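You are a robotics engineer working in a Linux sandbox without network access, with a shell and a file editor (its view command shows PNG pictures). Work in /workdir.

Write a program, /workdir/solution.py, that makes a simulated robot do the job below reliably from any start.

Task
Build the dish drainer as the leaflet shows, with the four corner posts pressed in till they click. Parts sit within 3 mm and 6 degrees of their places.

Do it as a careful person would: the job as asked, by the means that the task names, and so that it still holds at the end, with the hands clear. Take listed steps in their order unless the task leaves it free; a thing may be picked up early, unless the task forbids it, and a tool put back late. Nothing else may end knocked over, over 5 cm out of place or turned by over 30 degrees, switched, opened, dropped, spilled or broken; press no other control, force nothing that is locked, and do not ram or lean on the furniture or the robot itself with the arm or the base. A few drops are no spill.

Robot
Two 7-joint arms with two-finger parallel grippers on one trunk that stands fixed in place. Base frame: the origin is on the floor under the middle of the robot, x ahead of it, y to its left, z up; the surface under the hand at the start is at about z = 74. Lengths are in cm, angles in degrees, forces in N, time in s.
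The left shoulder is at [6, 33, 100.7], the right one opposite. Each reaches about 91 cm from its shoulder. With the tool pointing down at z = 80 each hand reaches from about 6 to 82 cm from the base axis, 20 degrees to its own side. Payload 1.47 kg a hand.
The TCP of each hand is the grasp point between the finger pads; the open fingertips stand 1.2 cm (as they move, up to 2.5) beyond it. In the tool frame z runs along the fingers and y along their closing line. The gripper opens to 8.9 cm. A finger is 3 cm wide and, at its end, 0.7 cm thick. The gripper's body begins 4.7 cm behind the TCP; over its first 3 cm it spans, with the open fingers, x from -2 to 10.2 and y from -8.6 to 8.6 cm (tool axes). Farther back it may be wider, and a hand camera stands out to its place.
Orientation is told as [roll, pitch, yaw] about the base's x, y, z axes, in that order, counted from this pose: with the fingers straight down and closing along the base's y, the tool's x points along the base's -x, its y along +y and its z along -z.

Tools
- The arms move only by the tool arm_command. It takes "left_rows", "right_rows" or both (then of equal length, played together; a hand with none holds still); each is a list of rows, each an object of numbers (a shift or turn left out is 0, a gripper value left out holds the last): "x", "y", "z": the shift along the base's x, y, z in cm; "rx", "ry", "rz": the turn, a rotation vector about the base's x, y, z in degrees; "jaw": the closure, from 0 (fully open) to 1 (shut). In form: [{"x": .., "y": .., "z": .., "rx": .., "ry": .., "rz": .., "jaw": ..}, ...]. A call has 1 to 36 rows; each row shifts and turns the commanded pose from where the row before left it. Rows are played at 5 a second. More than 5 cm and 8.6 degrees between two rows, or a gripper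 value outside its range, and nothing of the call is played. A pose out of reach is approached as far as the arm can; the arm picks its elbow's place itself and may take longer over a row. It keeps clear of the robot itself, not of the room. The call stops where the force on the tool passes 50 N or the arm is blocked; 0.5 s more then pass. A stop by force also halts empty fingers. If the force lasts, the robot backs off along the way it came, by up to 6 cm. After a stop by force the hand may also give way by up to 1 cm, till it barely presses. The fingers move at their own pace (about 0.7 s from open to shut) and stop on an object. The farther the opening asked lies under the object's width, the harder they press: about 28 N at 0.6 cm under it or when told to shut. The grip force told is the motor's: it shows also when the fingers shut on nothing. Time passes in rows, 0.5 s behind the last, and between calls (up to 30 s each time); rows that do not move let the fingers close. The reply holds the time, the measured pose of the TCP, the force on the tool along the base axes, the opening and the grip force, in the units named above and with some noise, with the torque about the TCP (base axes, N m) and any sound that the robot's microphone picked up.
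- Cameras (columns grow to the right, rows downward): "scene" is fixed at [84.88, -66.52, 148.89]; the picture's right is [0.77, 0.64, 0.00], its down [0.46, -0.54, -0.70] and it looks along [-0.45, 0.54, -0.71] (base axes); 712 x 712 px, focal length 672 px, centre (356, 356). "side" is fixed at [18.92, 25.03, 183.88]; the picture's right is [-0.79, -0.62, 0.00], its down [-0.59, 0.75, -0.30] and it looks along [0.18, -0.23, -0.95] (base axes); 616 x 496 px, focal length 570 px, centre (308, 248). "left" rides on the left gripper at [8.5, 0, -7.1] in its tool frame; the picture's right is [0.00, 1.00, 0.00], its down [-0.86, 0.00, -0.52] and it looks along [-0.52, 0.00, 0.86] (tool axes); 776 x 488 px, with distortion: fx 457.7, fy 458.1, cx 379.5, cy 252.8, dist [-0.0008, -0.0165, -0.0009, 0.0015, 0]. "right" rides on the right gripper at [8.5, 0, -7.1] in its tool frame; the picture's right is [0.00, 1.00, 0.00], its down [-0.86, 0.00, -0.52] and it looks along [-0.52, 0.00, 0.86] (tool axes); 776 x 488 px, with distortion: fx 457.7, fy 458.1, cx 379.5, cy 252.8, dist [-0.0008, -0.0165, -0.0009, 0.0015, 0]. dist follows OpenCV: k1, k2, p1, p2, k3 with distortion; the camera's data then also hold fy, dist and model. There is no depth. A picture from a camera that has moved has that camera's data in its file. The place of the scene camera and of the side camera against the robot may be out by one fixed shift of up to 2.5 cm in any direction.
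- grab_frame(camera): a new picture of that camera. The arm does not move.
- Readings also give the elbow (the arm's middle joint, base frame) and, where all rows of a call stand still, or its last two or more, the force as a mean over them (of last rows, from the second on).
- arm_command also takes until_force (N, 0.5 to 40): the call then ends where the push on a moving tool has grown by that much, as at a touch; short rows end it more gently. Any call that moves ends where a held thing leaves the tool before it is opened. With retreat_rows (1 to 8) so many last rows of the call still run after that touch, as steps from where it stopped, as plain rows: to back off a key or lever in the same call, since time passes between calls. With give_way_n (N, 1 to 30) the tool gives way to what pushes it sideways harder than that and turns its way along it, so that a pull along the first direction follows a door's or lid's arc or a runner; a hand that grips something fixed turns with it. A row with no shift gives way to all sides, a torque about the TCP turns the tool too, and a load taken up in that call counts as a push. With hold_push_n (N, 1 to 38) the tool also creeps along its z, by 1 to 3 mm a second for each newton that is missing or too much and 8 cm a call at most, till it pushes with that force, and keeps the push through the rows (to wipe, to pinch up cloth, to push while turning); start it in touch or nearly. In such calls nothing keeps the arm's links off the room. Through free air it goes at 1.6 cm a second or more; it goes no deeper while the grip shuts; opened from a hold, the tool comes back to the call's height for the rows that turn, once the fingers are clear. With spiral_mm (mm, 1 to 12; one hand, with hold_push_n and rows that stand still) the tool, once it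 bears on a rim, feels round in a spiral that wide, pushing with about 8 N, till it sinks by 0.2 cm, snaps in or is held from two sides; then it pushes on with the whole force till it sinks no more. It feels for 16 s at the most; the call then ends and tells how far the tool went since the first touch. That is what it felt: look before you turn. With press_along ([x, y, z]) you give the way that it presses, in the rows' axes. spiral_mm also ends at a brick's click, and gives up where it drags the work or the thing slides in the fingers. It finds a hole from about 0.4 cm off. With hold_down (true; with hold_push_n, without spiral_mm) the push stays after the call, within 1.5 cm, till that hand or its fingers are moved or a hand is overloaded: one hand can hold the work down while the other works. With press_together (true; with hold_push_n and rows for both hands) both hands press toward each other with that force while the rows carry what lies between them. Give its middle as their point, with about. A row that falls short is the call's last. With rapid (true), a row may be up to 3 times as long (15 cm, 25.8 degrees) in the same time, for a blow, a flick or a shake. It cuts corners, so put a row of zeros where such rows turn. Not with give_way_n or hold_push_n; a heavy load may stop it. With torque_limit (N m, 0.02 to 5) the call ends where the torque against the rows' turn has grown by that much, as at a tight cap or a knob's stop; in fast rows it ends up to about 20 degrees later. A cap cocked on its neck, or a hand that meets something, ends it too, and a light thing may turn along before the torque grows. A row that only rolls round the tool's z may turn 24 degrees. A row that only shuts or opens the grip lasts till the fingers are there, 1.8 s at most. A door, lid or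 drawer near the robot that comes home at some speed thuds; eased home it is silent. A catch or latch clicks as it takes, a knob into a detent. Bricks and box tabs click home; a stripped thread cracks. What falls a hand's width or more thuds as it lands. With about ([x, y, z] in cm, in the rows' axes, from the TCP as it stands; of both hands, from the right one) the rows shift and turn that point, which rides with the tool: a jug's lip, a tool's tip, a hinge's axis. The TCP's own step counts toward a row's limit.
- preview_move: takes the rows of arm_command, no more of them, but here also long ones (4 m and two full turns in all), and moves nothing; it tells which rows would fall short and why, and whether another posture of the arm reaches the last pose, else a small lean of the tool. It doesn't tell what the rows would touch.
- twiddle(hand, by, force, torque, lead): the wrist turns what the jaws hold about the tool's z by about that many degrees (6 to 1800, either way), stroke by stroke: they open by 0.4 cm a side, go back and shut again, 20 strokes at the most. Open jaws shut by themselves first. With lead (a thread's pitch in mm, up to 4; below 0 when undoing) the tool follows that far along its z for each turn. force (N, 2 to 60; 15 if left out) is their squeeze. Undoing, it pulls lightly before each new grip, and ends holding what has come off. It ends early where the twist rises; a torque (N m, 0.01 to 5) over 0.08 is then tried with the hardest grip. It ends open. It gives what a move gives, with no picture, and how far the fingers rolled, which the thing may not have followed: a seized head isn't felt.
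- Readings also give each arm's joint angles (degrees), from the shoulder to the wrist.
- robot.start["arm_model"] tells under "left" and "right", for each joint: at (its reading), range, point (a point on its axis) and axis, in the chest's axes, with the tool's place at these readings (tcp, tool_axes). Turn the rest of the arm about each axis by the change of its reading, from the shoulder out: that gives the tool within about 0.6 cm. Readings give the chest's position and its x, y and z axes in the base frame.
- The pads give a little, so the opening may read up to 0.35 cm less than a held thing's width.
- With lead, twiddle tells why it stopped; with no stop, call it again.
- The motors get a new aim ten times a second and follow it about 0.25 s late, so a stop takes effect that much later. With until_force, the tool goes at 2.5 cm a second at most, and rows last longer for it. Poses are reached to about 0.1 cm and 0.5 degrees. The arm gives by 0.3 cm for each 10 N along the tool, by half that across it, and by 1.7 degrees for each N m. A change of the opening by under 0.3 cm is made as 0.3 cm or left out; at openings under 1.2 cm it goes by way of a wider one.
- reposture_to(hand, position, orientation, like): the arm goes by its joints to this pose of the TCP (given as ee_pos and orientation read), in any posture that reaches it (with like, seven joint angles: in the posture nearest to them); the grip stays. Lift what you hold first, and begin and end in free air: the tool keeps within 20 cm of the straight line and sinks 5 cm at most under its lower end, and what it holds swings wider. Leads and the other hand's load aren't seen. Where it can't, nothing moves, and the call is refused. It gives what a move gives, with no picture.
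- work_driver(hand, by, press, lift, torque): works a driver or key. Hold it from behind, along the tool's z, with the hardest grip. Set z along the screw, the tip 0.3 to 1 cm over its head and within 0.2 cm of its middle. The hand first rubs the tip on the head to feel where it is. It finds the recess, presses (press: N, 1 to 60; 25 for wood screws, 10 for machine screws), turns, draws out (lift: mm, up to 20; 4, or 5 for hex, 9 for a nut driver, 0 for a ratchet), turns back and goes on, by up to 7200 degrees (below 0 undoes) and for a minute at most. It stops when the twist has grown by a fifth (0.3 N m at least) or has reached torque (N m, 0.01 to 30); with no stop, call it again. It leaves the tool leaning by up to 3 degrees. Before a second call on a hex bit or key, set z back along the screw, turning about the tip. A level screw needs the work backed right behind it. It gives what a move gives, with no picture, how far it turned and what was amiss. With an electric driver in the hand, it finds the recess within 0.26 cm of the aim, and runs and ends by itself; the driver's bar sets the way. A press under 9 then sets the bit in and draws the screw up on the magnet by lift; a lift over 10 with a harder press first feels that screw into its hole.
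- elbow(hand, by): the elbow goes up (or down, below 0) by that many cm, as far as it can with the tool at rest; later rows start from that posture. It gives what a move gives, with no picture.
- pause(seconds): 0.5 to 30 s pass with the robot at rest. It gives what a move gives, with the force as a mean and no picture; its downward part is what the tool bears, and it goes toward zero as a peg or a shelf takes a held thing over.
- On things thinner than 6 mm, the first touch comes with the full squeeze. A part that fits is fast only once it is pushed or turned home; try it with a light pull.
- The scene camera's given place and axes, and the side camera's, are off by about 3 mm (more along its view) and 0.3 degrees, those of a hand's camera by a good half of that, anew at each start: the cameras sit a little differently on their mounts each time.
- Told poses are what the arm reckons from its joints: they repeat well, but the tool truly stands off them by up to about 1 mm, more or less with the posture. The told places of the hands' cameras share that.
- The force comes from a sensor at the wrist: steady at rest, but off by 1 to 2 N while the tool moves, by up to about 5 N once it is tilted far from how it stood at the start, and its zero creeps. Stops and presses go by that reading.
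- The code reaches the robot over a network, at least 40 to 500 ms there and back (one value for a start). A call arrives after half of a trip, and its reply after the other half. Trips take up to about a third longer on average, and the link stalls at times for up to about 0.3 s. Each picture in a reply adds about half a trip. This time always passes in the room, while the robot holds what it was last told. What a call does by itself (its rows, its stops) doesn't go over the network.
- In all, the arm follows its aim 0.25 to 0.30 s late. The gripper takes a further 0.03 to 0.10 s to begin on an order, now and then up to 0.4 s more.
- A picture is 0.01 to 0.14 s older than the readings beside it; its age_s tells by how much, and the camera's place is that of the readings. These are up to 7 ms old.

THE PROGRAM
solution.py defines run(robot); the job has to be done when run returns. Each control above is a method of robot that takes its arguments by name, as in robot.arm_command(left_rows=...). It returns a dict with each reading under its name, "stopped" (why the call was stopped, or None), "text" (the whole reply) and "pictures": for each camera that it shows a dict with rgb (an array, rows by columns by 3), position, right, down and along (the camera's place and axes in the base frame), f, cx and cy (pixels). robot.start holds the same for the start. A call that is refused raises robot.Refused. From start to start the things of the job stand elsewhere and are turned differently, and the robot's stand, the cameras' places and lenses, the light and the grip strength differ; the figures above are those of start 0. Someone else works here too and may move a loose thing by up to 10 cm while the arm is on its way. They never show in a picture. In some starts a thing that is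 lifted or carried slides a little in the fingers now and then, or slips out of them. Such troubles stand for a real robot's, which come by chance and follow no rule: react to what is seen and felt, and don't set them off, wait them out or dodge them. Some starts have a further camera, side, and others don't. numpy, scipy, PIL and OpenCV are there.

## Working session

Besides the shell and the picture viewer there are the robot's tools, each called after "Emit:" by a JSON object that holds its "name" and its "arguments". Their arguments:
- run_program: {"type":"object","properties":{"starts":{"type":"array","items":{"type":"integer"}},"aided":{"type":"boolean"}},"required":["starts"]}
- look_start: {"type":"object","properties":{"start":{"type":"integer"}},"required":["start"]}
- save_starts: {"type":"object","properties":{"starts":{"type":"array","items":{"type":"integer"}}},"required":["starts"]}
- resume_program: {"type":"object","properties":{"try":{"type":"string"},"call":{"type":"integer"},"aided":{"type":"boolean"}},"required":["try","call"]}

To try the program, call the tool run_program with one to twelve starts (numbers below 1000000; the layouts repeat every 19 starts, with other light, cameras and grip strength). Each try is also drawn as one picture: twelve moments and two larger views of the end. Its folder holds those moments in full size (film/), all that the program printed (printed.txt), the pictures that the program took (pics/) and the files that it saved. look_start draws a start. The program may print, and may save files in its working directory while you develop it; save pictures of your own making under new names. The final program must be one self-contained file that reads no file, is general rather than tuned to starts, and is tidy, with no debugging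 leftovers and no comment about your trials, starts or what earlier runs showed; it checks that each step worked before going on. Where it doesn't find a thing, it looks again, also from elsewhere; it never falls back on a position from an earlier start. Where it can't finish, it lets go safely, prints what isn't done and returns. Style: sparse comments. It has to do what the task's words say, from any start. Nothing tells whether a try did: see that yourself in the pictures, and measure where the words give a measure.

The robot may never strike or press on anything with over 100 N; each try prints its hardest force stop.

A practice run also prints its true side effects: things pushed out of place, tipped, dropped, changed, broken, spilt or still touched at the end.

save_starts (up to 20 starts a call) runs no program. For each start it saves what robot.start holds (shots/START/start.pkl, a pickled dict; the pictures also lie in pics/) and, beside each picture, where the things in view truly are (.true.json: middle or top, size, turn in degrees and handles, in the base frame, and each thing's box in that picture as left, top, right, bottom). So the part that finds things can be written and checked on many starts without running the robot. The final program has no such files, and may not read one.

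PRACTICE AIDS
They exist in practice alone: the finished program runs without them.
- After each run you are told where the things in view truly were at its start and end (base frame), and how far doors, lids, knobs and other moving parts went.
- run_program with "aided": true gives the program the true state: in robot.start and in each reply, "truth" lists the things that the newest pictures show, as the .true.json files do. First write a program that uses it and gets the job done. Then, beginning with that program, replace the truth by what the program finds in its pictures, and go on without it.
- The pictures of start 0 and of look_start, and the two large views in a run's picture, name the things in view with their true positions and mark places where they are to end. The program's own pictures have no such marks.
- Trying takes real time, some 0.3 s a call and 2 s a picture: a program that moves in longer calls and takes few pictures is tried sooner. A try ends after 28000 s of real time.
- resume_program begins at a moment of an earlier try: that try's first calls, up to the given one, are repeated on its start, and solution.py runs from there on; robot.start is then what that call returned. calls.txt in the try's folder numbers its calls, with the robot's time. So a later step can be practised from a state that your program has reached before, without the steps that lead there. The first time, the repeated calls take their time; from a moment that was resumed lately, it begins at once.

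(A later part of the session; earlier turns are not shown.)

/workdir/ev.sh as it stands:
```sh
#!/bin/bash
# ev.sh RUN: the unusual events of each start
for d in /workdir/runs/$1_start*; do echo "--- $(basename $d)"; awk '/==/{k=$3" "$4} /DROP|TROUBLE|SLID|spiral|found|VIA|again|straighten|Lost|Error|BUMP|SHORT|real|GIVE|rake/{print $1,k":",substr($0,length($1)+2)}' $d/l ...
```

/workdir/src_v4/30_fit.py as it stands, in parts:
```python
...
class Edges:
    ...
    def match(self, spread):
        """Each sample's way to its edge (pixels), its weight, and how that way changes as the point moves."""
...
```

Emit:
{"name": "run_program", "arguments": {"starts": [38,39,40,42,43,44,45,46,66,48,50,55]}}

```text
start 38: the program ran to its end; ended at 520 s after 221 calls; force stops 0; side effects: none; picture: runs/019_start38/film.png
truly, at the start (base frame, cm): drainer base middle [49.5, -2.0, 75.2], turned -91.0 degrees; hoop runner middle [53.4, 44.5, 75.4], turned -157.0 degrees; hoop runner middle [39.9, 25.9, 75.8], turned -117.0 degrees; plate hoop middle [55.4, 38.2, 79.4], turned -91.0 degrees; plate hoop middle [55.3, 34.1, 79.4], turned -91.0 degrees; plate hoop middle [55.3, 30.0, 79.4], turned -91.0 degrees; plate hoop middle [55.2, 25.9, 79.4], turned -91.0 degrees; plate hoop middle [55.1, 21.8, 79.4], turned -91.0 degrees; plate hoop middle [55.0, 17.7, 79.4], turned -91.0 degrees; side rail middle [48.1, -47.0, 75.7], turned -2.0 degrees; side rail middle [48.3, -42.2, 75.7], turned -2.0 degrees; cup peg middle [38.1, -29.0, 78.6], turned -92.0 degrees; cup peg middle [45.1, -29.2, 78.6], turned -92.0 degrees; cup peg middle [52.1, -29.4, 78.6], turned -92.0 degrees; cup peg middle [59.1, -29.6, 78.6], turned -92.0 degrees; cutlery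 holder middle [54.4, -36.0, 79.2], turned -92.0 degrees
truly, at the end (base frame, cm): drainer base middle [49.5, -2.0, 75.2], turned -91.0 degrees; hoop runner middle [46.3, 5.5, 77.0], turned -156.0 degrees; hoop runner middle [53.5, 1.1, 75.5], turned 89.0 degrees; plate hoop middle [55.4, 38.2, 79.4], turned -91.0 degrees; plate hoop middle [55.3, 34.1, 79.4], turned -91.0 degrees; plate hoop middle [55.3, 30.0, 79.4], turned -91.0 degrees; plate hoop middle [55.2, 25.9, 79.4], turned -91.0 degrees; plate hoop middle [55.1, 21.8, 79.4], turned -91.0 degrees; plate hoop middle [55.0, 17.7, 79.4], turned -91.0 degrees; side rail middle [48.1, -47.0, 75.7], turned -2.0 degrees; side rail middle [48.3, -42.2, 75.7], turned -2.0 degrees; cup peg middle [38.1, -29.0, 78.6], turned -92.0 degrees; cup peg middle [45.1, -29.2, 78.6], turned -92.0 degrees; cup peg middle [52.1, -29.4, 78.6], turned -92.0 degrees; cup peg middle [59.1, -29.6, 78.6], turned -92.0 degrees; cutlery holder middle [54.4, -36.0, 79.2], turned -92.0 degrees
Stopped: a runner is not to be found
Not done: 1 of 2 runners not fitted; 6 of 6 hoops not fitted; 1 of 1 holders not fitted; 1 of 1 dividers not fitted; 4 of 4 posts not fitted; 2 of 2 rails not fitted; 4 of 4 pegs not fitted

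start 39: the program ran to its end; ended at 379 s after 164 calls; force stops 0; side effects: none; picture: runs/019_start39/film.png
truly, at the start (base frame, cm): drainer base middle [49.9, 1.3, 75.2], turned -87.0 degrees; hoop runner middle [53.1, 50.2, 75.3], turned -48.0 degrees; hoop runner middle [38.6, 38.1, 75.8], turned -114.0 degrees; plate hoop middle [56.8, 41.2, 79.4], turned -97.0 degrees; plate hoop middle [56.3, 37.1, 79.4], turned -97.0 degrees; plate hoop middle [55.8, 33.0, 79.4], turned -97.0 degrees; plate hoop middle [55.3, 29.0, 79.4], turned -97.0 degrees; plate hoop middle [54.8, 24.9, 79.4], turned -97.0 degrees; plate hoop middle [54.4, 20.8, 79.4], turned -97.0 degrees; side rail middle [48.5, -42.4, 75.7], turned 0.0 degrees; side rail middle [48.5, -37.6, 75.7], turned 0.0 degrees; cup peg middle [38.0, -24.7, 78.6], turned -90.0 degrees; cup peg middle [45.0, -24.7, 78.6], turned -90.0 degrees; cup peg middle [52.0, -24.7, 78.6], turned -90.0 degrees; cup peg middle [59.0, -24.7, 78.6], turned -90.0 degrees; cutlery holder middle [49.5, -50.8, 78.2], turned -158.0 degrees
truly, at the end (base frame, cm): drainer base middle [49.9, 1.3, 75.2], turned -87.0 degrees; hoop runner middle [45.8, 4.3, 75.5], turned -87.0 degrees; hoop runner middle [53.7, 4.7, 75.5], turned 93.0 degrees; plate hoop middle [56.8, 41.2, 79.4], turned -97.0 degrees; plate hoop middle [56.3, 37.1, 79.4], turned -97.0 degrees; plate hoop middle [55.8, 33.0, 79.4], turned -97.0 degrees; plate hoop middle [55.3, 29.0, 79.4], turned -97.0 degrees; plate hoop middle [49.6, 8.4, 78.9], turned -87.0 degrees; plate hoop middle [49.4, 10.7, 78.9], turned -87.0 degrees; side rail middle [48.5, -42.4, 75.7], turned 0.0 degrees; side rail middle [48.5, -37.6, 75.7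], turned 0.0 degrees; cup peg middle [38.0, -24.7, 78.6], turned -90.0 degrees; cup peg middle [45.0, -24.7, 78.6], turned -90.0 degrees; cup peg middle [52.0, -24.7, 78.6], turned -90.0 degrees; cup peg middle [59.0, -24.7, 78.6], turned -90.0 degrees; cutlery holder middle [49.5, -50.8, 78.2], turned -158.0 degrees
Stopped: a hoop is not to be found
Not done: 5 of 6 hoops not fitted; 1 of 1 holders not fitted; 1 of 1 dividers not fitted; 4 of 4 posts not fitted; 2 of 2 rails not fitted; 4 of 4 pegs not fitted

start 40: the program ran to its end; ended at 1151 s after 674 calls; force stops 0; side effects: none; picture: runs/019_start40/film.png
truly, at the start (base frame, cm): drainer base middle [48.7, -8.1, 75.2], turned -91.0 degrees; hoop runner middle [48.7, 27.6, 75.8], turned -88.0 degrees; hoop runner middle [60.6, 36.4, 74.8], turned 4.0 degrees; plate hoop middle [56.5, 31.5, 79.4], turned -90.0 degrees; plate hoop middle [56.5, 27.4, 79.4], turned -90.0 degrees; plate hoop middle [56.5, 23.3, 79.4], turned -90.0 degrees; plate hoop middle [56.5, 19.2, 79.4], turned -90.0 degrees; plate hoop middle [56.5, 15.1, 79.4], turned -90.0 degrees; plate hoop middle [56.5, 11.0, 79.4], turned -90.0 degrees; side rail middle [49.5, -52.1, 75.7], turned 6.0 degrees; side rail middle [49.0, -47.3, 75.7], turned 6.0 degrees; cup peg middle [37.2, -35.6, 78.6], turned -84.0 degrees; cup peg middle [44.1, -34.9, 78.6], turned -84.0 degrees; cup peg middle [51.1, -34.1, 78.6], turned -84.0 degrees; cup peg middle [58.1, -33.4, 78.6], turned -84.0 degrees; cutlery holder middle [54.3, -40.3, 79.2], turned -84.0 degrees
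truly, at the end (base frame, cm): drainer base middle [48.6, -8.2, 75.2], turned -91.0 degrees; hoop runner middle [52.7, -5.1, 75.5], turned -91.0 degrees; hoop runner middle [44.7, -4.9, 75.5], turned -91.0 degrees; plate hoop middle [48.7, -8.8, 78.9], turned -91.0 degrees; plate hoop middle [48.8, -6.3, 78.9], turned -91.0 degrees; plate hoop middle [48.8, -3.7, 78.9], turned -91.0 degrees; plate hoop middle [48.7, -1.3, 78.9], turned -91.0 degrees; plate hoop middle [48.7, -11.2, 78.9], turned -91.0 degrees; plate hoop middle [48.8, 1.2, 78.9], turned -91.0 degrees; side rail middle [49.4, -52.1, 75.7], turned 6.0 degrees; side rail middle [48.9, -47.4, 75.7], turned 6.0 degrees; cup peg middle [37.1, -35.6, 78.6], turned -84.0 degrees; cup peg middle [44.1, -34.9, 78.6], turned -84.0 degrees; cup peg middle [51.0, -34.2, 78.6], turned -84.0 degrees; cup peg middle [58.0, -33.4, 78.6], turned -84.0 degrees; cutlery holder middle [48.4, -17.7, 78.9], turned -91.0 degrees
Stopped: no post can be gripped and brought to its place
Not done: 1 of 4 posts not fitted; 2 of 2 rails not fitted; 4 of 4 pegs not fitted

start 42: the program ran to its end; ended at 479 s after 153 calls; force stops 0; side effects: none; picture: runs/019_start42/film.png
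truly, at the start (base frame, cm): drainer base middle [62.8, 0.3, 75.2], turned -91.0 degrees; hoop runner middle [55.1, 34.8, 75.8], turned -88.0 degrees; hoop runner middle [42.3, 33.8, 75.5], turned -70.0 degrees; plate hoop middle [66.2, 45.4, 79.4], turned -88.0 degrees; plate hoop middle [66.3, 41.3, 79.4], turned -88.0 degrees; plate hoop middle [66.5, 37.2, 79.4], turned -88.0 degrees; plate hoop middle [66.6, 33.1, 79.4], turned -88.0 degrees; plate hoop middle [66.8, 29.0, 79.4], turned -88.0 degrees; plate hoop middle [66.9, 24.9, 79.4], turned -88.0 degrees; side rail middle [58.5, -42.4, 75.7], turned 0.0 degrees; side rail middle [58.5, -37.6, 75.7], turned 0.0 degrees; cup peg middle [48.0, -24.7, 78.6], turned -90.0 degrees; cup peg middle [55.0, -24.7, 78.6], turned -90.0 degrees; cup peg middle [62.0, -24.7, 78.6], turned -90.0 degrees; cup peg middle [69.0, -24.7, 78.6], turned -90.0 degrees; cutlery holder middle [58.5, -49.8, 78.2], turned 124.0 degrees
truly, at the end (base frame, cm): drainer base middle [62.8, 0.3, 75.2], turned -91.0 degrees; hoop runner middle [65.6, 6.6, 76.2], turned -88.0 degrees; hoop runner middle [58.8, 3.5, 75.5], turned -91.0 degrees; plate hoop middle [66.2, 45.4, 79.4], turned -88.0 degrees; plate hoop middle [66.3, 41.3, 79.4], turned -88.0 degrees; plate hoop middle [66.5, 37.2, 79.4], turned -88.0 degrees; plate hoop middle [66.6, 33.1, 79.4], turned -88.0 degrees; plate hoop middle [66.8, 29.0, 79.4], turned -88.0 degrees; plate hoop middle [66.9, 24.9, 79.4], turned -88.0 degrees; side rail middle [58.5, -42.4, 75.7], turned 0.0 degrees; side rail middle [58.5, -37.6, 75.7], turned 0.0 degrees; cup peg middle [48.0, -24.7, 78.6], turned -90.0 degrees; cup peg middle [55.0, -24.7, 78.6], turned -90.0 degrees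; cup peg middle [62.0, -24.7, 78.6], turned -90.0 degrees; cup peg middle [69.0, -24.7, 78.6], turned -90.0 degrees; cutlery holder middle [58.5, -49.8, 78.2], turned 124.0 degrees
Stopped: a runner is not to be found
Not done: 1 of 2 runners not fitted; 6 of 6 hoops not fitted; 1 of 1 holders not fitted; 1 of 1 dividers not fitted; 4 of 4 posts not fitted; 2 of 2 rails not fitted; 4 of 4 pegs not fitted

start 43: the program ran to its end; ended at 804 s after 422 calls; force stops 0; side effects: none; picture: runs/019_start43/film.png
truly, at the start (base frame, cm): drainer base middle [44.7, 1.5, 75.2], turned -88.0 degrees; hoop runner middle [62.1, 33.2, 74.8], turned 98.0 degrees; hoop runner middle [25.6, 14.9, 74.8], turned -86.0 degrees; plate hoop middle [51.5, 41.5, 79.4], turned -90.0 degrees; plate hoop middle [51.5, 37.4, 79.4], turned -90.0 degrees; plate hoop middle [51.5, 33.3, 79.4], turned -90.0 degrees; plate hoop middle [51.5, 29.2, 79.4], turned -90.0 degrees; plate hoop middle [51.5, 25.1, 79.4], turned -90.0 degrees; plate hoop middle [51.5, 21.0, 79.4], turned -90.0 degrees; side rail middle [45.8, -42.9, 75.7], turned 3.0 degrees; side rail middle [45.5, -38.1, 75.7], turned 3.0 degrees; cup peg middle [34.2, -25.9, 78.6], turned -87.0 degrees; cup peg middle [41.2, -25.5, 78.6], turned -87.0 degrees; cup peg middle [48.2, -25.0, 78.6], turned -87.0 degrees; cup peg middle [55.2, -24.6, 78.6], turned -87.0 degrees; cutlery holder middle [51.1, -31.4, 79.2], turned -87.0 degrees
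truly, at the end (base frame, cm): drainer base middle [44.7, 1.5, 75.2], turned -88.0 degrees; hoop runner middle [40.7, 4.6, 75.5], turned -88.0 degrees; hoop runner middle [48.7, 4.9, 75.5], turned -88.0 degrees; plate hoop middle [46.1, -1.0, 76.2], turned -163.0 degrees; plate hoop middle [45.2, 3.4, 78.6], turned -113.0 degrees; plate hoop middle [44.9, -1.5, 78.9], turned 92.0 degrees; plate hoop middle [44.7, 6.3, 78.9], turned -88.0 degrees; plate hoop middle [44.5, 8.8, 78.9], turned -88.0 degrees; plate hoop middle [44.4, 10.9, 78.9], turned -88.0 degrees; side rail middle [45.8, -42.9, 75.7], turned 3.0 degrees; side rail middle [45.5, -38.1, 75.7], turned 3.0 degrees; cup peg middle [34.2, -25.9, 78.6], turned -87.0 degrees; cup peg middle [41.2, -25.5, 78.6], turned -87.0 degrees; cup peg middle [47.7, -25.8, 78.7], turned -86.0 degrees; cup peg middle [55.4, -24.8, 78.6], turned -98.0 degrees; cutlery holder middle [50.8, -22.0, 82.0], turned -87.0 degrees
Stopped: a holder is not to be found
Not done: 1 of 1 holders not fitted; 1 of 1 dividers not fitted; 4 of 4 posts not fitted; 2 of 2 rails not fitted; 4 of 4 pegs not fitted

start 44: the program ran to its end; ended at 1198 s after 602 calls; force stops 0; side effects: none; picture: runs/019_start44/film.png
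truly, at the start (base frame, cm): drainer base middle [48.5, -2.3, 75.2], turned -92.0 degrees; hoop runner middle [44.3, 44.2, 75.2], turned 8.0 degrees; hoop runner middle [65.2, 38.7, 74.8], turned -91.0 degrees; plate hoop middle [54.8, 37.5, 79.4], turned -95.0 degrees; plate hoop middle [54.4, 33.4, 79.4], turned -95.0 degrees; plate hoop middle [54.1, 29.3, 79.4], turned -95.0 degrees; plate hoop middle [53.8, 25.2, 79.4], turned -95.0 degrees; plate hoop middle [53.4, 21.1, 79.4], turned -95.0 degrees; plate hoop middle [53.1, 17.0, 79.4], turned -95.0 degrees; side rail middle [48.5, -47.4, 75.7], turned 0.0 degrees; side rail middle [48.5, -42.6, 75.7], turned 0.0 degrees; cup peg middle [38.0, -29.7, 78.6], turned -90.0 degrees; cup peg middle [45.0, -29.7, 78.6], turned -90.0 degrees; cup peg middle [52.0, -29.7, 78.6], turned -90.0 degrees; cup peg middle [59.0, -29.7, 78.6], turned -90.0 degrees; cutlery holder middle [66.0, -32.0, 78.8], turned 156.0 degrees
truly, at the end (base frame, cm): drainer base middle [48.5, -2.6, 75.2], turned -92.0 degrees; hoop runner middle [52.6, 0.5, 75.5], turned -92.0 degrees; hoop runner middle [44.6, 0.8, 75.5], turned 88.0 degrees; plate hoop middle [48.5, -3.1, 78.9], turned -92.0 degrees; plate hoop middle [48.6, -0.6, 78.9], turned -92.0 degrees; plate hoop middle [48.7, 1.9, 78.9], turned -92.0 degrees; plate hoop middle [48.8, 4.4, 78.9], turned -92.0 degrees; plate hoop middle [48.9, 6.9, 78.9], turned -92.0 degrees; plate hoop middle [48.3, -5.7, 78.9], turned -92.0 degrees; side rail middle [56.7, -2.9, 82.0], turned 88.0 degrees; side rail middle [40.3, -2.3, 82.0], turned 88.0 degrees; cup peg middle [40.5, 2.3, 84.7], turned 58.0 degrees; cup peg middle [40.2, -6.7, 84.7], turned 57.0 degrees; cup peg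 middle [56.9, 1.6, 84.7], turned 58.0 degrees; cup peg middle [56.5, -7.4, 84.7], turned 58.0 degrees; cutlery holder middle [48.1, -12.0, 78.9], turned 88.0 degrees
The drainer is built.

start 45: the program ran to its end; ended at 588 s after 270 calls; force stops 0; side effects: none; picture: runs/019_start45/film.png
truly, at the start (base frame, cm): drainer base middle [56.7, 7.9, 75.2], turned -89.0 degrees; hoop runner middle [71.4, 42.0, 74.8], turned -90.0 degrees; hoop runner middle [44.7, 38.3, 75.8], turned 112.0 degrees; plate hoop middle [63.3, 48.4, 79.4], turned -103.0 degrees; plate hoop middle [62.4, 44.4, 79.4], turned -103.0 degrees; plate hoop middle [61.5, 40.4, 79.4], turned -103.0 degrees; plate hoop middle [60.6, 36.4, 79.4], turned -103.0 degrees; plate hoop middle [59.7, 32.4, 79.4], turned -103.0 degrees; plate hoop middle [58.8, 28.4, 79.4], turned -103.0 degrees; side rail middle [54.7, -36.8, 75.7], turned -2.0 degrees; side rail middle [54.9, -32.0, 75.7], turned -2.0 degrees; cup peg middle [44.7, -18.8, 78.6], turned -92.0 degrees; cup peg middle [51.7, -19.0, 78.6], turned -92.0 degrees; cup peg middle [58.7, -19.2, 78.6], turned -92.0 degrees; cup peg middle [65.7, -19.4, 78.6], turned -92.0 degrees; cutlery holder middle [57.4, -44.4, 78.2], turned 178.0 degrees
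truly, at the end (base frame, cm): drainer base middle [56.6, 7.7, 75.2], turned -89.0 degrees; hoop runner middle [52.6, 10.8, 75.5], turned 91.0 degrees; hoop runner middle [60.6, 11.0, 75.5], turned 91.0 degrees; plate hoop middle [56.7, 4.6, 78.9], turned -89.0 degrees; plate hoop middle [56.7, 7.1, 78.9], turned -88.0 degrees; plate hoop middle [56.6, 9.6, 78.9], turned -88.0 degrees; plate hoop middle [56.5, 12.1, 78.9], turned -88.0 degrees; plate hoop middle [56.4, 14.6, 78.9], turned -88.0 degrees; plate hoop middle [56.4, 17.1, 78.9], turned -89.0 degrees; side rail middle [54.7, -36.8, 75.7], turned -2.0 degrees; side rail middle [54.9, -32.0, 75.7], turned -2.0 degrees; cup peg middle [44.7, -18.8, 78.6], turned -92.0 degrees; cup peg middle [51.7, -19.0, 78.6], turned -92.0 degrees; cup peg middle [58.7, -19.2, 78.6], turned -92.0 degrees; cup peg middle [65.7, -19.4, 78.6], turned -92.0 degrees; cutlery holder middle [56.8, -1.6, 78.9], turned -89.0 degrees
Stopped: no divider can be gripped and brought to its place
Not done: 1 of 1 dividers not fitted; 4 of 4 posts not fitted; 2 of 2 rails not fitted; 4 of 4 pegs not fitted

start 46: the program ran to its end; ended at 757 s after 377 calls; force stops 0; side effects: none; picture: runs/019_start46/film.png
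truly, at the start (base frame, cm): drainer base middle [65.5, 4.8, 75.2], turned -91.0 degrees; hoop runner middle [58.7, 38.5, 75.8], turned -87.0 degrees; hoop runner middle [48.3, 38.4, 75.8], turned -63.0 degrees; plate hoop middle [69.7, 49.2, 79.4], turned -87.0 degrees; plate hoop middle [69.9, 45.1, 79.4], turned -87.0 degrees; plate hoop middle [70.1, 41.0, 79.4], turned -87.0 degrees; plate hoop middle [70.2, 36.9, 79.4], turned -87.0 degrees; plate hoop middle [70.4, 32.8, 79.4], turned -87.0 degrees; plate hoop middle [70.6, 28.8, 79.4], turned -87.0 degrees; side rail middle [64.3, -38.4, 75.7], turned 5.0 degrees; side rail middle [63.9, -33.6, 75.7], turned 5.0 degrees; cup peg middle [52.3, -21.8, 78.6], turned -85.0 degrees; cup peg middle [59.2, -21.1, 78.6], turned -85.0 degrees; cup peg middle [66.2, -20.5, 78.6], turned -85.0 degrees; cup peg middle [73.2, -19.8, 78.6], turned -85.0 degrees; cutlery holder middle [74.8, -26.8, 79.2], turned 103.0 degrees
truly, at the end (base frame, cm): drainer base middle [65.4, 4.6, 75.2], turned -91.0 degrees; hoop runner middle [69.6, 7.7, 75.5], turned -91.0 degrees; hoop runner middle [61.6, 7.9, 75.5], turned -91.0 degrees; plate hoop middle [65.5, 1.5, 78.9], turned -91.0 degrees; plate hoop middle [65.5, 4.1, 78.9], turned -91.0 degrees; plate hoop middle [65.6, 6.6, 78.9], turned -91.0 degrees; plate hoop middle [65.5, 9.0, 78.9], turned -91.0 degrees; plate hoop middle [65.6, 11.5, 78.9], turned -91.0 degrees; plate hoop middle [65.7, 14.0, 78.9], turned -91.0 degrees; side rail middle [64.3, -38.4, 75.7], turned 5.0 degrees; side rail middle [63.9, -33.6, 75.7], turned 5.0 degrees; cup peg middle [52.3, -21.8, 78.6], turned -85.0 degrees; cup peg middle [59.2, -21.1, 78.6], turned -85.0 degrees; cup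 peg middle [66.2, -20.5, 78.6], turned -85.0 degrees; cup peg middle [73.2, -19.8, 78.6], turned -85.0 degrees; cutlery holder middle [65.3, -4.8, 78.9], turned 89.0 degrees
Stopped: a post is not to be found
Not done: 3 of 4 posts not fitted; 2 of 2 rails not fitted; 4 of 4 pegs not fitted

start 66: the program ran to its end; ended at 837 s after 282 calls; force stops 0; side effects: none; picture: runs/019_start66/film.png
truly, at the start (base frame, cm): drainer base middle [65.3, -4.6, 75.2], turned -90.0 degrees; hoop runner middle [82.9, 29.7, 74.8], turned 88.0 degrees; hoop runner middle [51.6, 25.2, 75.8], turned -63.0 degrees; plate hoop middle [72.2, 35.9, 79.4], turned -89.0 degrees; plate hoop middle [72.3, 31.8, 79.4], turned -89.0 degrees; plate hoop middle [72.3, 27.7, 79.4], turned -89.0 degrees; plate hoop middle [72.4, 23.6, 79.4], turned -89.0 degrees; plate hoop middle [72.4, 19.5, 79.4], turned -89.0 degrees; plate hoop middle [72.5, 15.4, 79.4], turned -89.0 degrees; side rail middle [63.1, -48.6, 75.7], turned 2.0 degrees; side rail middle [63.0, -43.8, 75.7], turned 2.0 degrees; cup peg middle [52.0, -31.3, 78.6], turned -88.0 degrees; cup peg middle [59.0, -31.1, 78.6], turned -88.0 degrees; cup peg middle [66.0, -30.8, 78.6], turned -88.0 degrees; cup peg middle [73.0, -30.6, 78.6], turned -88.0 degrees; cutlery holder middle [76.1, -37.9, 79.2], turned -83.0 degrees
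truly, at the end (base frame, cm): drainer base middle [65.4, -4.6, 75.2], turned -90.0 degrees; hoop runner middle [71.2, 1.6, 76.2], turned 87.0 degrees; hoop runner middle [61.4, -1.5, 75.5], turned -90.0 degrees; plate hoop middle [72.2, 35.9, 79.4], turned -89.0 degrees; plate hoop middle [72.3, 31.8, 79.4], turned -89.0 degrees; plate hoop middle [72.3, 27.7, 79.4], turned -89.0 degrees; plate hoop middle [72.4, 23.6, 79.4], turned -89.0 degrees; plate hoop middle [72.4, 19.5, 79.4], turned -89.0 degrees; plate hoop middle [72.5, 15.4, 79.4], turned -89.0 degrees; side rail middle [63.1, -48.6, 75.7], turned 2.0 degrees; side rail middle [63.0, -43.8, 75.7], turned 2.0 degrees; cup peg middle [52.0, -31.3, 78.6], turned -88.0 degrees; cup peg middle [59.0, -31.1, 78.6], turned -88.0 degrees; cup peg middle [66.0, -30.8, 78.6], turned -88.0 degrees; cup peg middle [73.0, -30.6, 78.6], turned -88.0 degrees; cutlery holder middle [76.1, -37.9, 79.2], turned -83.0 degrees
Stopped: no runner can be gripped and brought to its place
Not done: 1 of 2 runners not fitted; 6 of 6 hoops not fitted; 1 of 1 holders not fitted; 1 of 1 dividers not fitted; 4 of 4 posts not fitted; 2 of 2 rails not fitted; 4 of 4 pegs not fitted

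start 48: the program ran to its end; ended at 1166 s after 554 calls; force stops 0; side effects: none; picture: runs/019_start48/film.png
truly, at the start (base frame, cm): drainer base middle [59.6, 11.1, 75.2], turned -94.0 degrees; hoop runner middle [63.3, 58.7, 74.8], turned -3.0 degrees; hoop runner middle [44.1, 45.9, 75.8], turned -110.0 degrees; plate hoop middle [65.0, 52.3, 79.4], turned -88.0 degrees; plate hoop middle [65.2, 48.3, 79.4], turned -88.0 degrees; plate hoop middle [65.3, 44.2, 79.4], turned -88.0 degrees; plate hoop middle [65.5, 40.1, 79.4], turned -88.0 degrees; plate hoop middle [65.6, 36.0, 79.4], turned -88.0 degrees; plate hoop middle [65.8, 31.9, 79.4], turned -88.0 degrees; side rail middle [58.0, -32.9, 75.7], turned -5.0 degrees; side rail middle [58.5, -28.1, 75.7], turned -5.0 degrees; cup peg middle [49.3, -14.2, 78.6], turned -95.0 degrees; cup peg middle [56.2, -14.9, 78.6], turned -95.0 degrees; cup peg middle [63.2, -15.6, 78.6], turned -95.0 degrees; cup peg middle [70.2, -16.2, 78.6], turned -95.0 degrees; cutlery holder middle [65.1, -22.3, 79.2], turned -95.0 degrees
truly, at the end (base frame, cm): drainer base middle [59.1, 11.4, 75.2], turned -94.0 degrees; hoop runner middle [63.4, 14.3, 75.5], turned -94.0 degrees; hoop runner middle [55.4, 14.8, 75.5], turned 86.0 degrees; plate hoop middle [59.2, 10.9, 78.9], turned -94.0 degrees; plate hoop middle [59.4, 13.6, 78.9], turned -94.0 degrees; plate hoop middle [59.4, 15.8, 78.9], turned -94.0 degrees; plate hoop middle [59.7, 18.4, 78.9], turned -94.0 degrees; plate hoop middle [58.9, 8.3, 78.9], turned -93.0 degrees; plate hoop middle [59.8, 21.1, 78.9], turned -94.0 degrees; side rail middle [58.0, -32.9, 75.7], turned -5.0 degrees; side rail middle [58.5, -28.1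, 75.7], turned -5.0 degrees; cup peg middle [49.3, -14.2, 78.6], turned -95.0 degrees; cup peg middle [56.2, -14.9, 78.6], turned -95.0 degrees; cup peg middle [63.2, -15.6, 78.6], turned -95.0 degrees; cup peg middle [70.2, -16.2, 78.6], turned -95.0 degrees; cutlery holder middle [58.5, 2.1, 78.9], turned -94.0 degrees
Stopped: a post is not to be found
Not done: 1 of 4 posts not fitted; 2 of 2 rails not fitted; 4 of 4 pegs not fitted

start 50: the program ran to its end; ended at 955 s after 465 calls; force stops 0; side effects: drainer wall0 is still touched; picture: runs/019_start50/film.png
truly, at the start (base frame, cm): drainer base middle [66.9, 9.5, 75.2], turned -96.0 degrees; hoop runner middle [58.3, 48.6, 75.8], turned -112.0 degrees; hoop runner middle [46.4, 30.0, 74.8], turned -85.0 degrees; plate hoop middle [73.2, 49.8, 79.4], turned -93.0 degrees; plate hoop middle [73.0, 45.7, 79.4], turned -93.0 degrees; plate hoop middle [72.8, 41.6, 79.4], turned -93.0 degrees; plate hoop middle [72.6, 37.5, 79.4], turned -93.0 degrees; plate hoop middle [72.4, 33.4, 79.4], turned -93.0 degrees; plate hoop middle [72.2, 29.3, 79.4], turned -93.0 degrees; side rail middle [63.5, -37.4, 75.7], turned 0.0 degrees; side rail middle [63.5, -32.6, 75.7], turned 0.0 degrees; cup peg middle [53.0, -19.7, 78.6], turned -90.0 degrees; cup peg middle [60.0, -19.7, 78.6], turned -90.0 degrees; cup peg middle [67.0, -19.7, 78.6], turned -90.0 degrees; cup peg middle [74.0, -19.7, 78.6], turned -90.0 degrees; cutlery holder middle [68.9, -44.1, 78.2], turned -177.0 degrees
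truly, at the end (base frame, cm): drainer base middle [66.8, 9.4, 75.2], turned -96.0 degrees; hoop runner middle [71.1, 12.1, 75.5], turned 84.0 degrees; hoop runner middle [63.2, 13.0, 75.5], turned -96.0 degrees; plate hoop middle [66.5, 6.3, 78.9], turned -96.0 degrees; plate hoop middle [66.8, 8.8, 78.9], turned -96.0 degrees; plate hoop middle [67.0, 11.3, 78.9], turned -96.0 degrees; plate hoop middle [67.3, 14.1, 78.9], turned -96.0 degrees; plate hoop middle [67.5, 16.3, 78.9], turned -96.0 degrees; plate hoop middle [67.8, 18.7, 78.9], turned -96.0 degrees; side rail middle [63.5, -37.4, 75.7], turned 0.0 degrees; side rail middle [63.5, -32.8, 75.7], turned -1.0 degrees; cup peg middle [53.0, -19.7, 78.6], turned -90.0 degrees; cup peg middle [59.9, -19.7, 78.6], turned -91.0 degrees; cup peg middle [60.4, -29.1, 75.6], turned 137.0 degrees; cup peg middle [74.0, -19.7, 78.6], turned -90.0 degrees; cutlery holder middle [65.8, 0.0, 78.9], turned 84.0 degrees
Stopped: a pose was out of reach
Not done: 1 of 1 dividers not fitted; 4 of 4 posts not fitted; 2 of 2 rails not fitted; 4 of 4 pegs not fitted

start 55: the program ran to its end; ended at 503 s after 259 calls; force stops 0; side effects: none; picture: runs/019_start55/film.png
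truly, at the start (base frame, cm): drainer base middle [54.8, -9.4, 75.2], turned -92.0 degrees; hoop runner middle [47.7, 23.9, 75.8], turned -84.0 degrees; hoop runner middle [41.2, 25.9, 75.8], turned -103.0 degrees; plate hoop middle [58.1, 35.3, 79.4], turned -84.0 degrees; plate hoop middle [58.5, 31.3, 79.4], turned -84.0 degrees; plate hoop middle [59.0, 27.2, 79.4], turned -84.0 degrees; plate hoop middle [59.4, 23.1, 79.4], turned -84.0 degrees; plate hoop middle [59.8, 19.0, 79.4], turned -84.0 degrees; plate hoop middle [60.3, 15.0, 79.4], turned -84.0 degrees; side rail middle [53.8, -52.1, 75.7], turned -1.0 degrees; side rail middle [53.9, -47.3, 75.7], turned -1.0 degrees; cup peg middle [43.6, -34.2, 78.6], turned -91.0 degrees; cup peg middle [50.6, -34.3, 78.6], turned -91.0 degrees; cup peg middle [57.6, -34.5, 78.6], turned -91.0 degrees; cup peg middle [64.6, -34.6, 78.6], turned -91.0 degrees; cutlery holder middle [60.0, -41.0, 79.2], turned -91.0 degrees
truly, at the end (base frame, cm): drainer base middle [54.8, -9.4, 75.2], turned -92.0 degrees; hoop runner middle [50.9, -6.1, 75.5], turned -92.0 degrees; hoop runner middle [58.9, -6.3, 75.5], turned 88.0 degrees; plate hoop middle [54.8, -10.1, 78.9], turned -92.0 degrees; plate hoop middle [54.9, -7.4, 78.9], turned -92.0 degrees; plate hoop middle [54.9, -4.9, 78.9], turned -92.0 degrees; plate hoop middle [59.4, 23.1, 79.4], turned -84.0 degrees; plate hoop middle [55.0, -2.4, 78.9], turned -92.0 degrees; plate hoop middle [55.1, 0.1, 78.9], turned -92.0 degrees; side rail middle [53.8, -52.1, 75.7], turned -1.0 degrees; side rail middle [53.9, -47.3, 75.7], turned -1.0 degrees; cup peg middle [43.6, -34.2, 78.6], turned -91.0 degrees; cup peg middle [50.6, -34.3, 78.6], turned -91.0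 degrees; cup peg middle [57.6, -34.5, 78.6], turned -91.0 degrees; cup peg middle [64.6, -34.6, 78.6], turned -91.0 degrees; cutlery holder middle [60.0, -41.0, 79.2], turned -91.0 degrees
Stopped: no hoop can be gripped and brought to its place
Not done: 1 of 6 hoops not fitted; 1 of 1 holders not fitted; 1 of 1 dividers not fitted; 4 of 4 posts not fitted; 2 of 2 rails not fitted; 4 of 4 pegs not fitted
```

```bash
cd /workdir; ./ev.sh 019 "real\|SLID\|straighten" | sed 's/ (\([-0-9.]* [-0-9.]*\) [-0-9.]*) / (\1) /; s/^\([0-9]*\) [a-z]* [a-z]*: /\1 /; s/TROUBLE dropped.*/T/' | awk '/^---/{printf "\n%s\n",$0;next} /DROP/{printf "\n  "} {printf "%s; ",$0}' | sed 's/\.[0-9][0-9] /  /g; s/  */ /g' >/dev/null; for d in runs/019_start*; do echo "--- $d"; grep -e DROP -e TROUBLE -e found -e VIA -e SHORT -e Lost $d/log.txt | grep -v "TROUBLE dropped" | python3 -c "
import sys,re
for l in sys.stdin:
    l=l.strip()
    m=re.match(r'(\d+) found (\w+) \((.*?)\) (\S+) (.*)',l)
    if m: print(' f%s %s %s;'%(m[1],m[4][1:],re.sub(r'\.\d+','',m[5])),end='')
    elif 'DROP' in l: print('\n ',l,end='')
    else: print(' ['+re.sub(r'<.*>','',l)[:70].strip()+']',end='')
"; echo; done
```

```text
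--- runs/019_start38

  75 DROP runner 0.90 (46.32 5.64 81.42) f85 .19 <46 5 78|-5 -0 29>; f92 .38 <19 17 78|113 -2 89>; f124 .40 <31 24 77|89 -0 88>; f138 .18 <17 -18 73|-19 0 89>; f146 .65 <15 20 75|123 5 93>; [159 SHORT stopped stopped in row 3 (left hand): the arm was blocked (f] [164 SHORT stopped stopped in row 3 (left hand): the arm was blocked (f] f165 .40 <16 20 74|117 0 90>; f177 .66 <14 -24 74|120 0 90>; [183 SHORT] [195 SHORT] [214 SHORT] f215 .38 <14 -24 74|112 -0 90>; [221 SHORT]
--- runs/019_start39

  113 DROP hoop 0.00 (54.81 24.90 81.52) [116 SHORT stopped stopped in row 11 (left hand): the held thing left t] [116 TROUBLE stopped in row 11 (left hand): the held thing left the too] f125 .29 <65 -6 75|89 90 0>; f132 .18 <26 -13 74|-109 90 0>; f140 .26 <24 8 73|66 78 -18>; f148 .21 <41 41 75|-170 90 0>; f156 .32 <40 -68 75|152 86 -117>; f163 .28 <46 -69 74|-88 90 0>;
--- runs/019_start40

  136 DROP hoop 0.00 (56.57 15.12 81.63) f147 .38 <56 15 75|4 -4 90>; f154 .75 <56 15 75|-1 0 90>;
  374 DROP post 0.90 (56.60 -21.35 84.73) f384 .49 <71 -11 75|82 90 0>; f391 .55 <72 -11 74|72 88 -7>; f400 .49 <15 -34 74|90 90 0>; [409 SHORT] [417 SHORT] [429 SHORT] f430 .42 <8 -27 73|30 87 -30>; f444 .49 <66 13 74|4 73 17>; f451 .47 <62 18 75|-90 90 0>; f460 .55 <37 -79 74|-84 90 0>; f467 .47 <36 -71 74|92 90 0>; f491 .44 <43 8 77|-178 85 178>; f504 .41 <49 6 76|-75 88 -75>; f512 .59 <72 -11 75|79 90 0>; f520 .54 <72 -11 76|176 85 95>; f528 .49 <15 -33 74|90 90 0>; [536 SHORT] [573 SHORT] [594 SHORT] f595 .43 <16 -26 74|90 90 0>; f612 .41 <73 15 77|-177 77 21>; f622 .47 <62 18 75|-90 90 0>; f630 .54 <37 -79 74|-85 90 0>; f637 .45 <35 -79 74|-87 90 0>; f662 .49 <45 7 75|-0 90 0>; f671 .38 <57 6 76|-161 89 18>;
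--- runs/019_start42

  70 DROP runner 0.90 (65.74 6.47 80.86) f80 .55 <63 -13 75|75 -2 1>; f88 .38 <62 -14 75|63 -2 1>; f97 .39 <65 -10 77|99 1 -1>; f105 .37 <60 -20 77|93 -0 -0>; f113 .41 <61 -36 76|9 -0 0>; f120 .35 <61 -37 75|4 0 -0>; f129 .34 <63 16 75|16 -0 -0>; f136 .24 <51 8 74|75 0 89>; f145 .47 <61 -13 76|101 0 -0>; f152 .29 <62 -13 76|101 1 -1>;
--- runs/019_start43
 f58 .71 <25 14 74|0 0 93>; f86 .78 <25 14 74|0 -0 93>;
  206 DROP hoop 0.90 (45.41 6.35 89.97) f216 .75 <38 4 75|-44 76 -121>; [252 == hoop left 0.85  VIA] [265 == hoop right 0.37  VIA] [274 == hoop right 0.37  VIA]
  330 DROP holder 0.30 (49.36 -24.38 90.15) f340 .30 <45 -6 76|0 -8 -4>; f347 .40 <50 -7 77|72 -12 -89>; f354 .14 <47 -39 75|-0 -0 -177>; f377 .63 <54 -63 76|-0 78 1>; f384 .40 <52 -63 75|-109 75 -107>; f393 .41 <44 -5 76|69 -3 -89>; f401 .39 <44 -6 76|66 -4 -86>; f421 .26 <39 18 75|7 -3 172>;
--- runs/019_start44
 [59 == runner left 4.46  VIA] [68 TROUBLE the runner is no longer where it was  2.45] f78 .66 <65 38 74|0 -0 88>; f85 .73 <65 38 74|0 -0 89>;
  115 DROP hoop 0.00 (53.10 17.04 82.47) f126 .40 <53 17 76|2 -1 84>; f133 .42 <53 17 75|2 -2 86>; f140 .29 <73 15 75|-163 90 0>; f148 .15 <59 63 75|-172 85 -167>; f156 .30 <24 3 74|-90 90 0>; f163 .38 <68 -67 74|-180 90 0>; f172 .27 <56 -74 75|138 81 -132>;
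  366 DROP post 0.00 (37.95 -24.37 81.43)
  471 DROP rail 0.30 (51.02 -33.96 83.45) f481 .76 <51 -33 76|0 6 0>;
--- runs/019_start45

  231 DROP divider 0.60 (53.30 -11.19 90.85) f241 .68 <49 -9 75|96 17 -114>; f248 .66 <40 -5 74|82 -17 65>; f255 .71 <40 -5 74|82 -14 65>; f262 .70 <40 -5 74|81 -16 65>; f269 .67 <40 -5 74|81 -17 65>;
--- runs/019_start46

  63 DROP runner 0.30 (61.98 29.19 82.27) f73 .88 <62 29 75|0 0 92>;
  194 DROP hoop 0.30 (68.51 34.86 84.42) f205 .67 <64 32 75|73 90 0>; [205 == hoop left 0.33  VIA]
  319 DROP post 0.90 (56.99 13.57 83.78) f329 .27 <57 13 79|3 2 3>; f336 .00 None; f344 .24 <45 17 74|90 90 0>; f353 .45 <67 19 76|-1 86 1>; f360 .31 <67 18 74|-9 85 -9>; f369 .51 <75 -55 76|146 88 58>; f376 .46 <75 -56 76|91 88 3>;
--- runs/019_start48
 [37 TROUBLE the grip missed  0.00] f49 .80 <49 40 75|-0 -0 71>;
  135 DROP hoop 0.90 (60.68 19.85 89.99) f146 .78 <76 16 76|-141 73 -18>; [228 == hoop left 0.74  VIA] [235 == hoop left 1.38  VIA]
  320 DROP divider 0.00 (51.93 -21.16 82.03)
  477 DROP post 0.90 (66.96 -2.34 84.78) f487 .22 <65 -1 80|4 4 -6>; f494 .49 <49 -6 75|5 90 0>; f501 .38 <56 -6 75|-174 90 0>; f509 .37 <51 26 76|178 84 174>; f517 .32 <51 26 76|-179 79 172>; f525 .52 <46 -50 75|30 86 -60>; f532 .47 <45 -59 74|-85 90 0>; f541 .50 <68 73 76|10 88 10>; [544 SHORT] [551 SHORT] f552 .33 <67 73 74|-179 90 0>;
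--- runs/019_start50
 f36 .69 <46 30 74|0 -0 94>; f43 .73 <46 30 74|0 0 94>;
  57 DROP runner 0.60 (61.25 27.34 84.63) f67 .20 <61 26 82|-15 2 65>; f74 .00 None; f81 .63 <61 27 75|-1 6 65>; f88 .77 <61 27 76|-0 6 64>;
  252 DROP holder 0.00 (68.83 -43.99 81.17) [255 SHORT stopped stopped in row 15 (right hand): the held thing left] [255 TROUBLE stopped in row 15 (right hand): the held thing left the to] f264 .34 <48 -16 77|165 87 -13>; f272 .26 <48 -15 76|-133 86 46>; f280 .47 <61 -27 77|-35 87 -34>; f288 .52 <61 -27 78|-172 82 -172>; f295 .58 <61 -27 77|-1 90 0>; f302 .59 <65 -23 78|-89 80 -178>; [302 == holder right 14.71  VIA] [356 SHORT]
  357 DROP divider 0.90 (64.79 -2.48 91.03) f367 .19 <65 -3 85|-10 3 84>; f374 .67 <62 -13 77|96 -3 179>; f381 .60 <62 -13 77|95 -6 178>; [385 SHORT] [388 SHORT] [390 SHORT] f391 .39 <41 52 74|90 0 1>; [406 SHORT] f407 .38 <41 51 71|89 -17 0>; [410 SHORT] f416 .71 <62 -3 76|84 3 -0>; [416 == divider right 0.32  VIA] [447 SHORT] [447 TROUBLE a pose was out of reach  0.28] [449 SHORT] [449 TROUBLE a pose was out of reach  0.28] [451 SHORT] [451 TROUBLE a pose was out of reach  0.28] [453 SHORT] [453 TROUBLE a pose was out of reach  0.28] [455 SHORT] [455 TROUBLE a pose was out of reach  0.28] [457 SHORT] [457 TROUBLE a pose was out of reach  0.28] [459 SHORT] [459 TROUBLE a pose was out of reach  0.28] [461 SHORT] [461 TROUBLE a pose was out of reach  0.28] [463 SHORT] [465 SHORT]
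--- runs/019_start55

  153 DROP hoop 0.00 (59.43 22.96 82.47) f167 .45 <77 -0 75|-103 90 0>; f174 .62 <78 0 76|-127 76 139>; f251 .64 <78 0 76|-131 72 138>; f258 .71 <78 0 77|-139 70 132>;
--- runs/019_start66
 [72 TROUBLE the grip missed  2.20] f81 .76 <82 29 74|-0 -0 88>;
  93 DROP runner 0.90 (70.76 1.62 81.02) f103 .31 <66 -19 74|-0 0 -0>; f111 .19 <75 -17 74|89 -4 88>; f119 .38 <67 -15 76|89 1 -1>; f127 .53 <64 -26 76|90 -0 2>; f135 .32 <32 -33 75|90 0 90>; f159 .56 <43 -36 74|61 0 90>; f169 .44 <65 9 72|15 0 -0>; f176 .36 <70 2 75|90 -0 88>; f184 .47 <64 -18 76|105 0 0>; f191 .43 <65 -18 76|89 0 -0>; f198 .34 <85 -19 75|89 -5 94>; f205 .53 <85 -20 74|62 -8 95>; f212 .33 <32 -39 75|90 -0 90>; f236 .29 <31 -39 71|81 -0 90>; f243 .47 <64 -18 76|106 -0 -0>; f250 .44 <65 -18 76|88 0 -0>; f258 .40 <65 -15 76|83 -0 -0>; f266 .46 <65 -16 75|82 -0 0>; f274 .49 <65 9 71|20 0 0>; f281 .42 <65 8 72|8 2 0>;
```

```bash
cd /workdir; ls; wc -l src/*
```

```text
build.py
ev.sh
hl.sh
lg.sh
lib
pics
runs
shots
solution.py
src
src_v1
src_v2
src_v3
src_v4
start0
t1.py
t10.py
t11.py
t12.py
t13.py
t14.py
t15.py
t16.py
t2.py
t3.py
t4.py
t5.py
t6.py
t7.py
t8.py
t9.py
v
  130 src/10_geom.py
  255 src/20_shapes.py
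  157 src/30_fit.py
  175 src/40_find.py
  159 src/50_arm.py
  173 src/60_plan.py
  658 src/70_job.py
 1707 total
```

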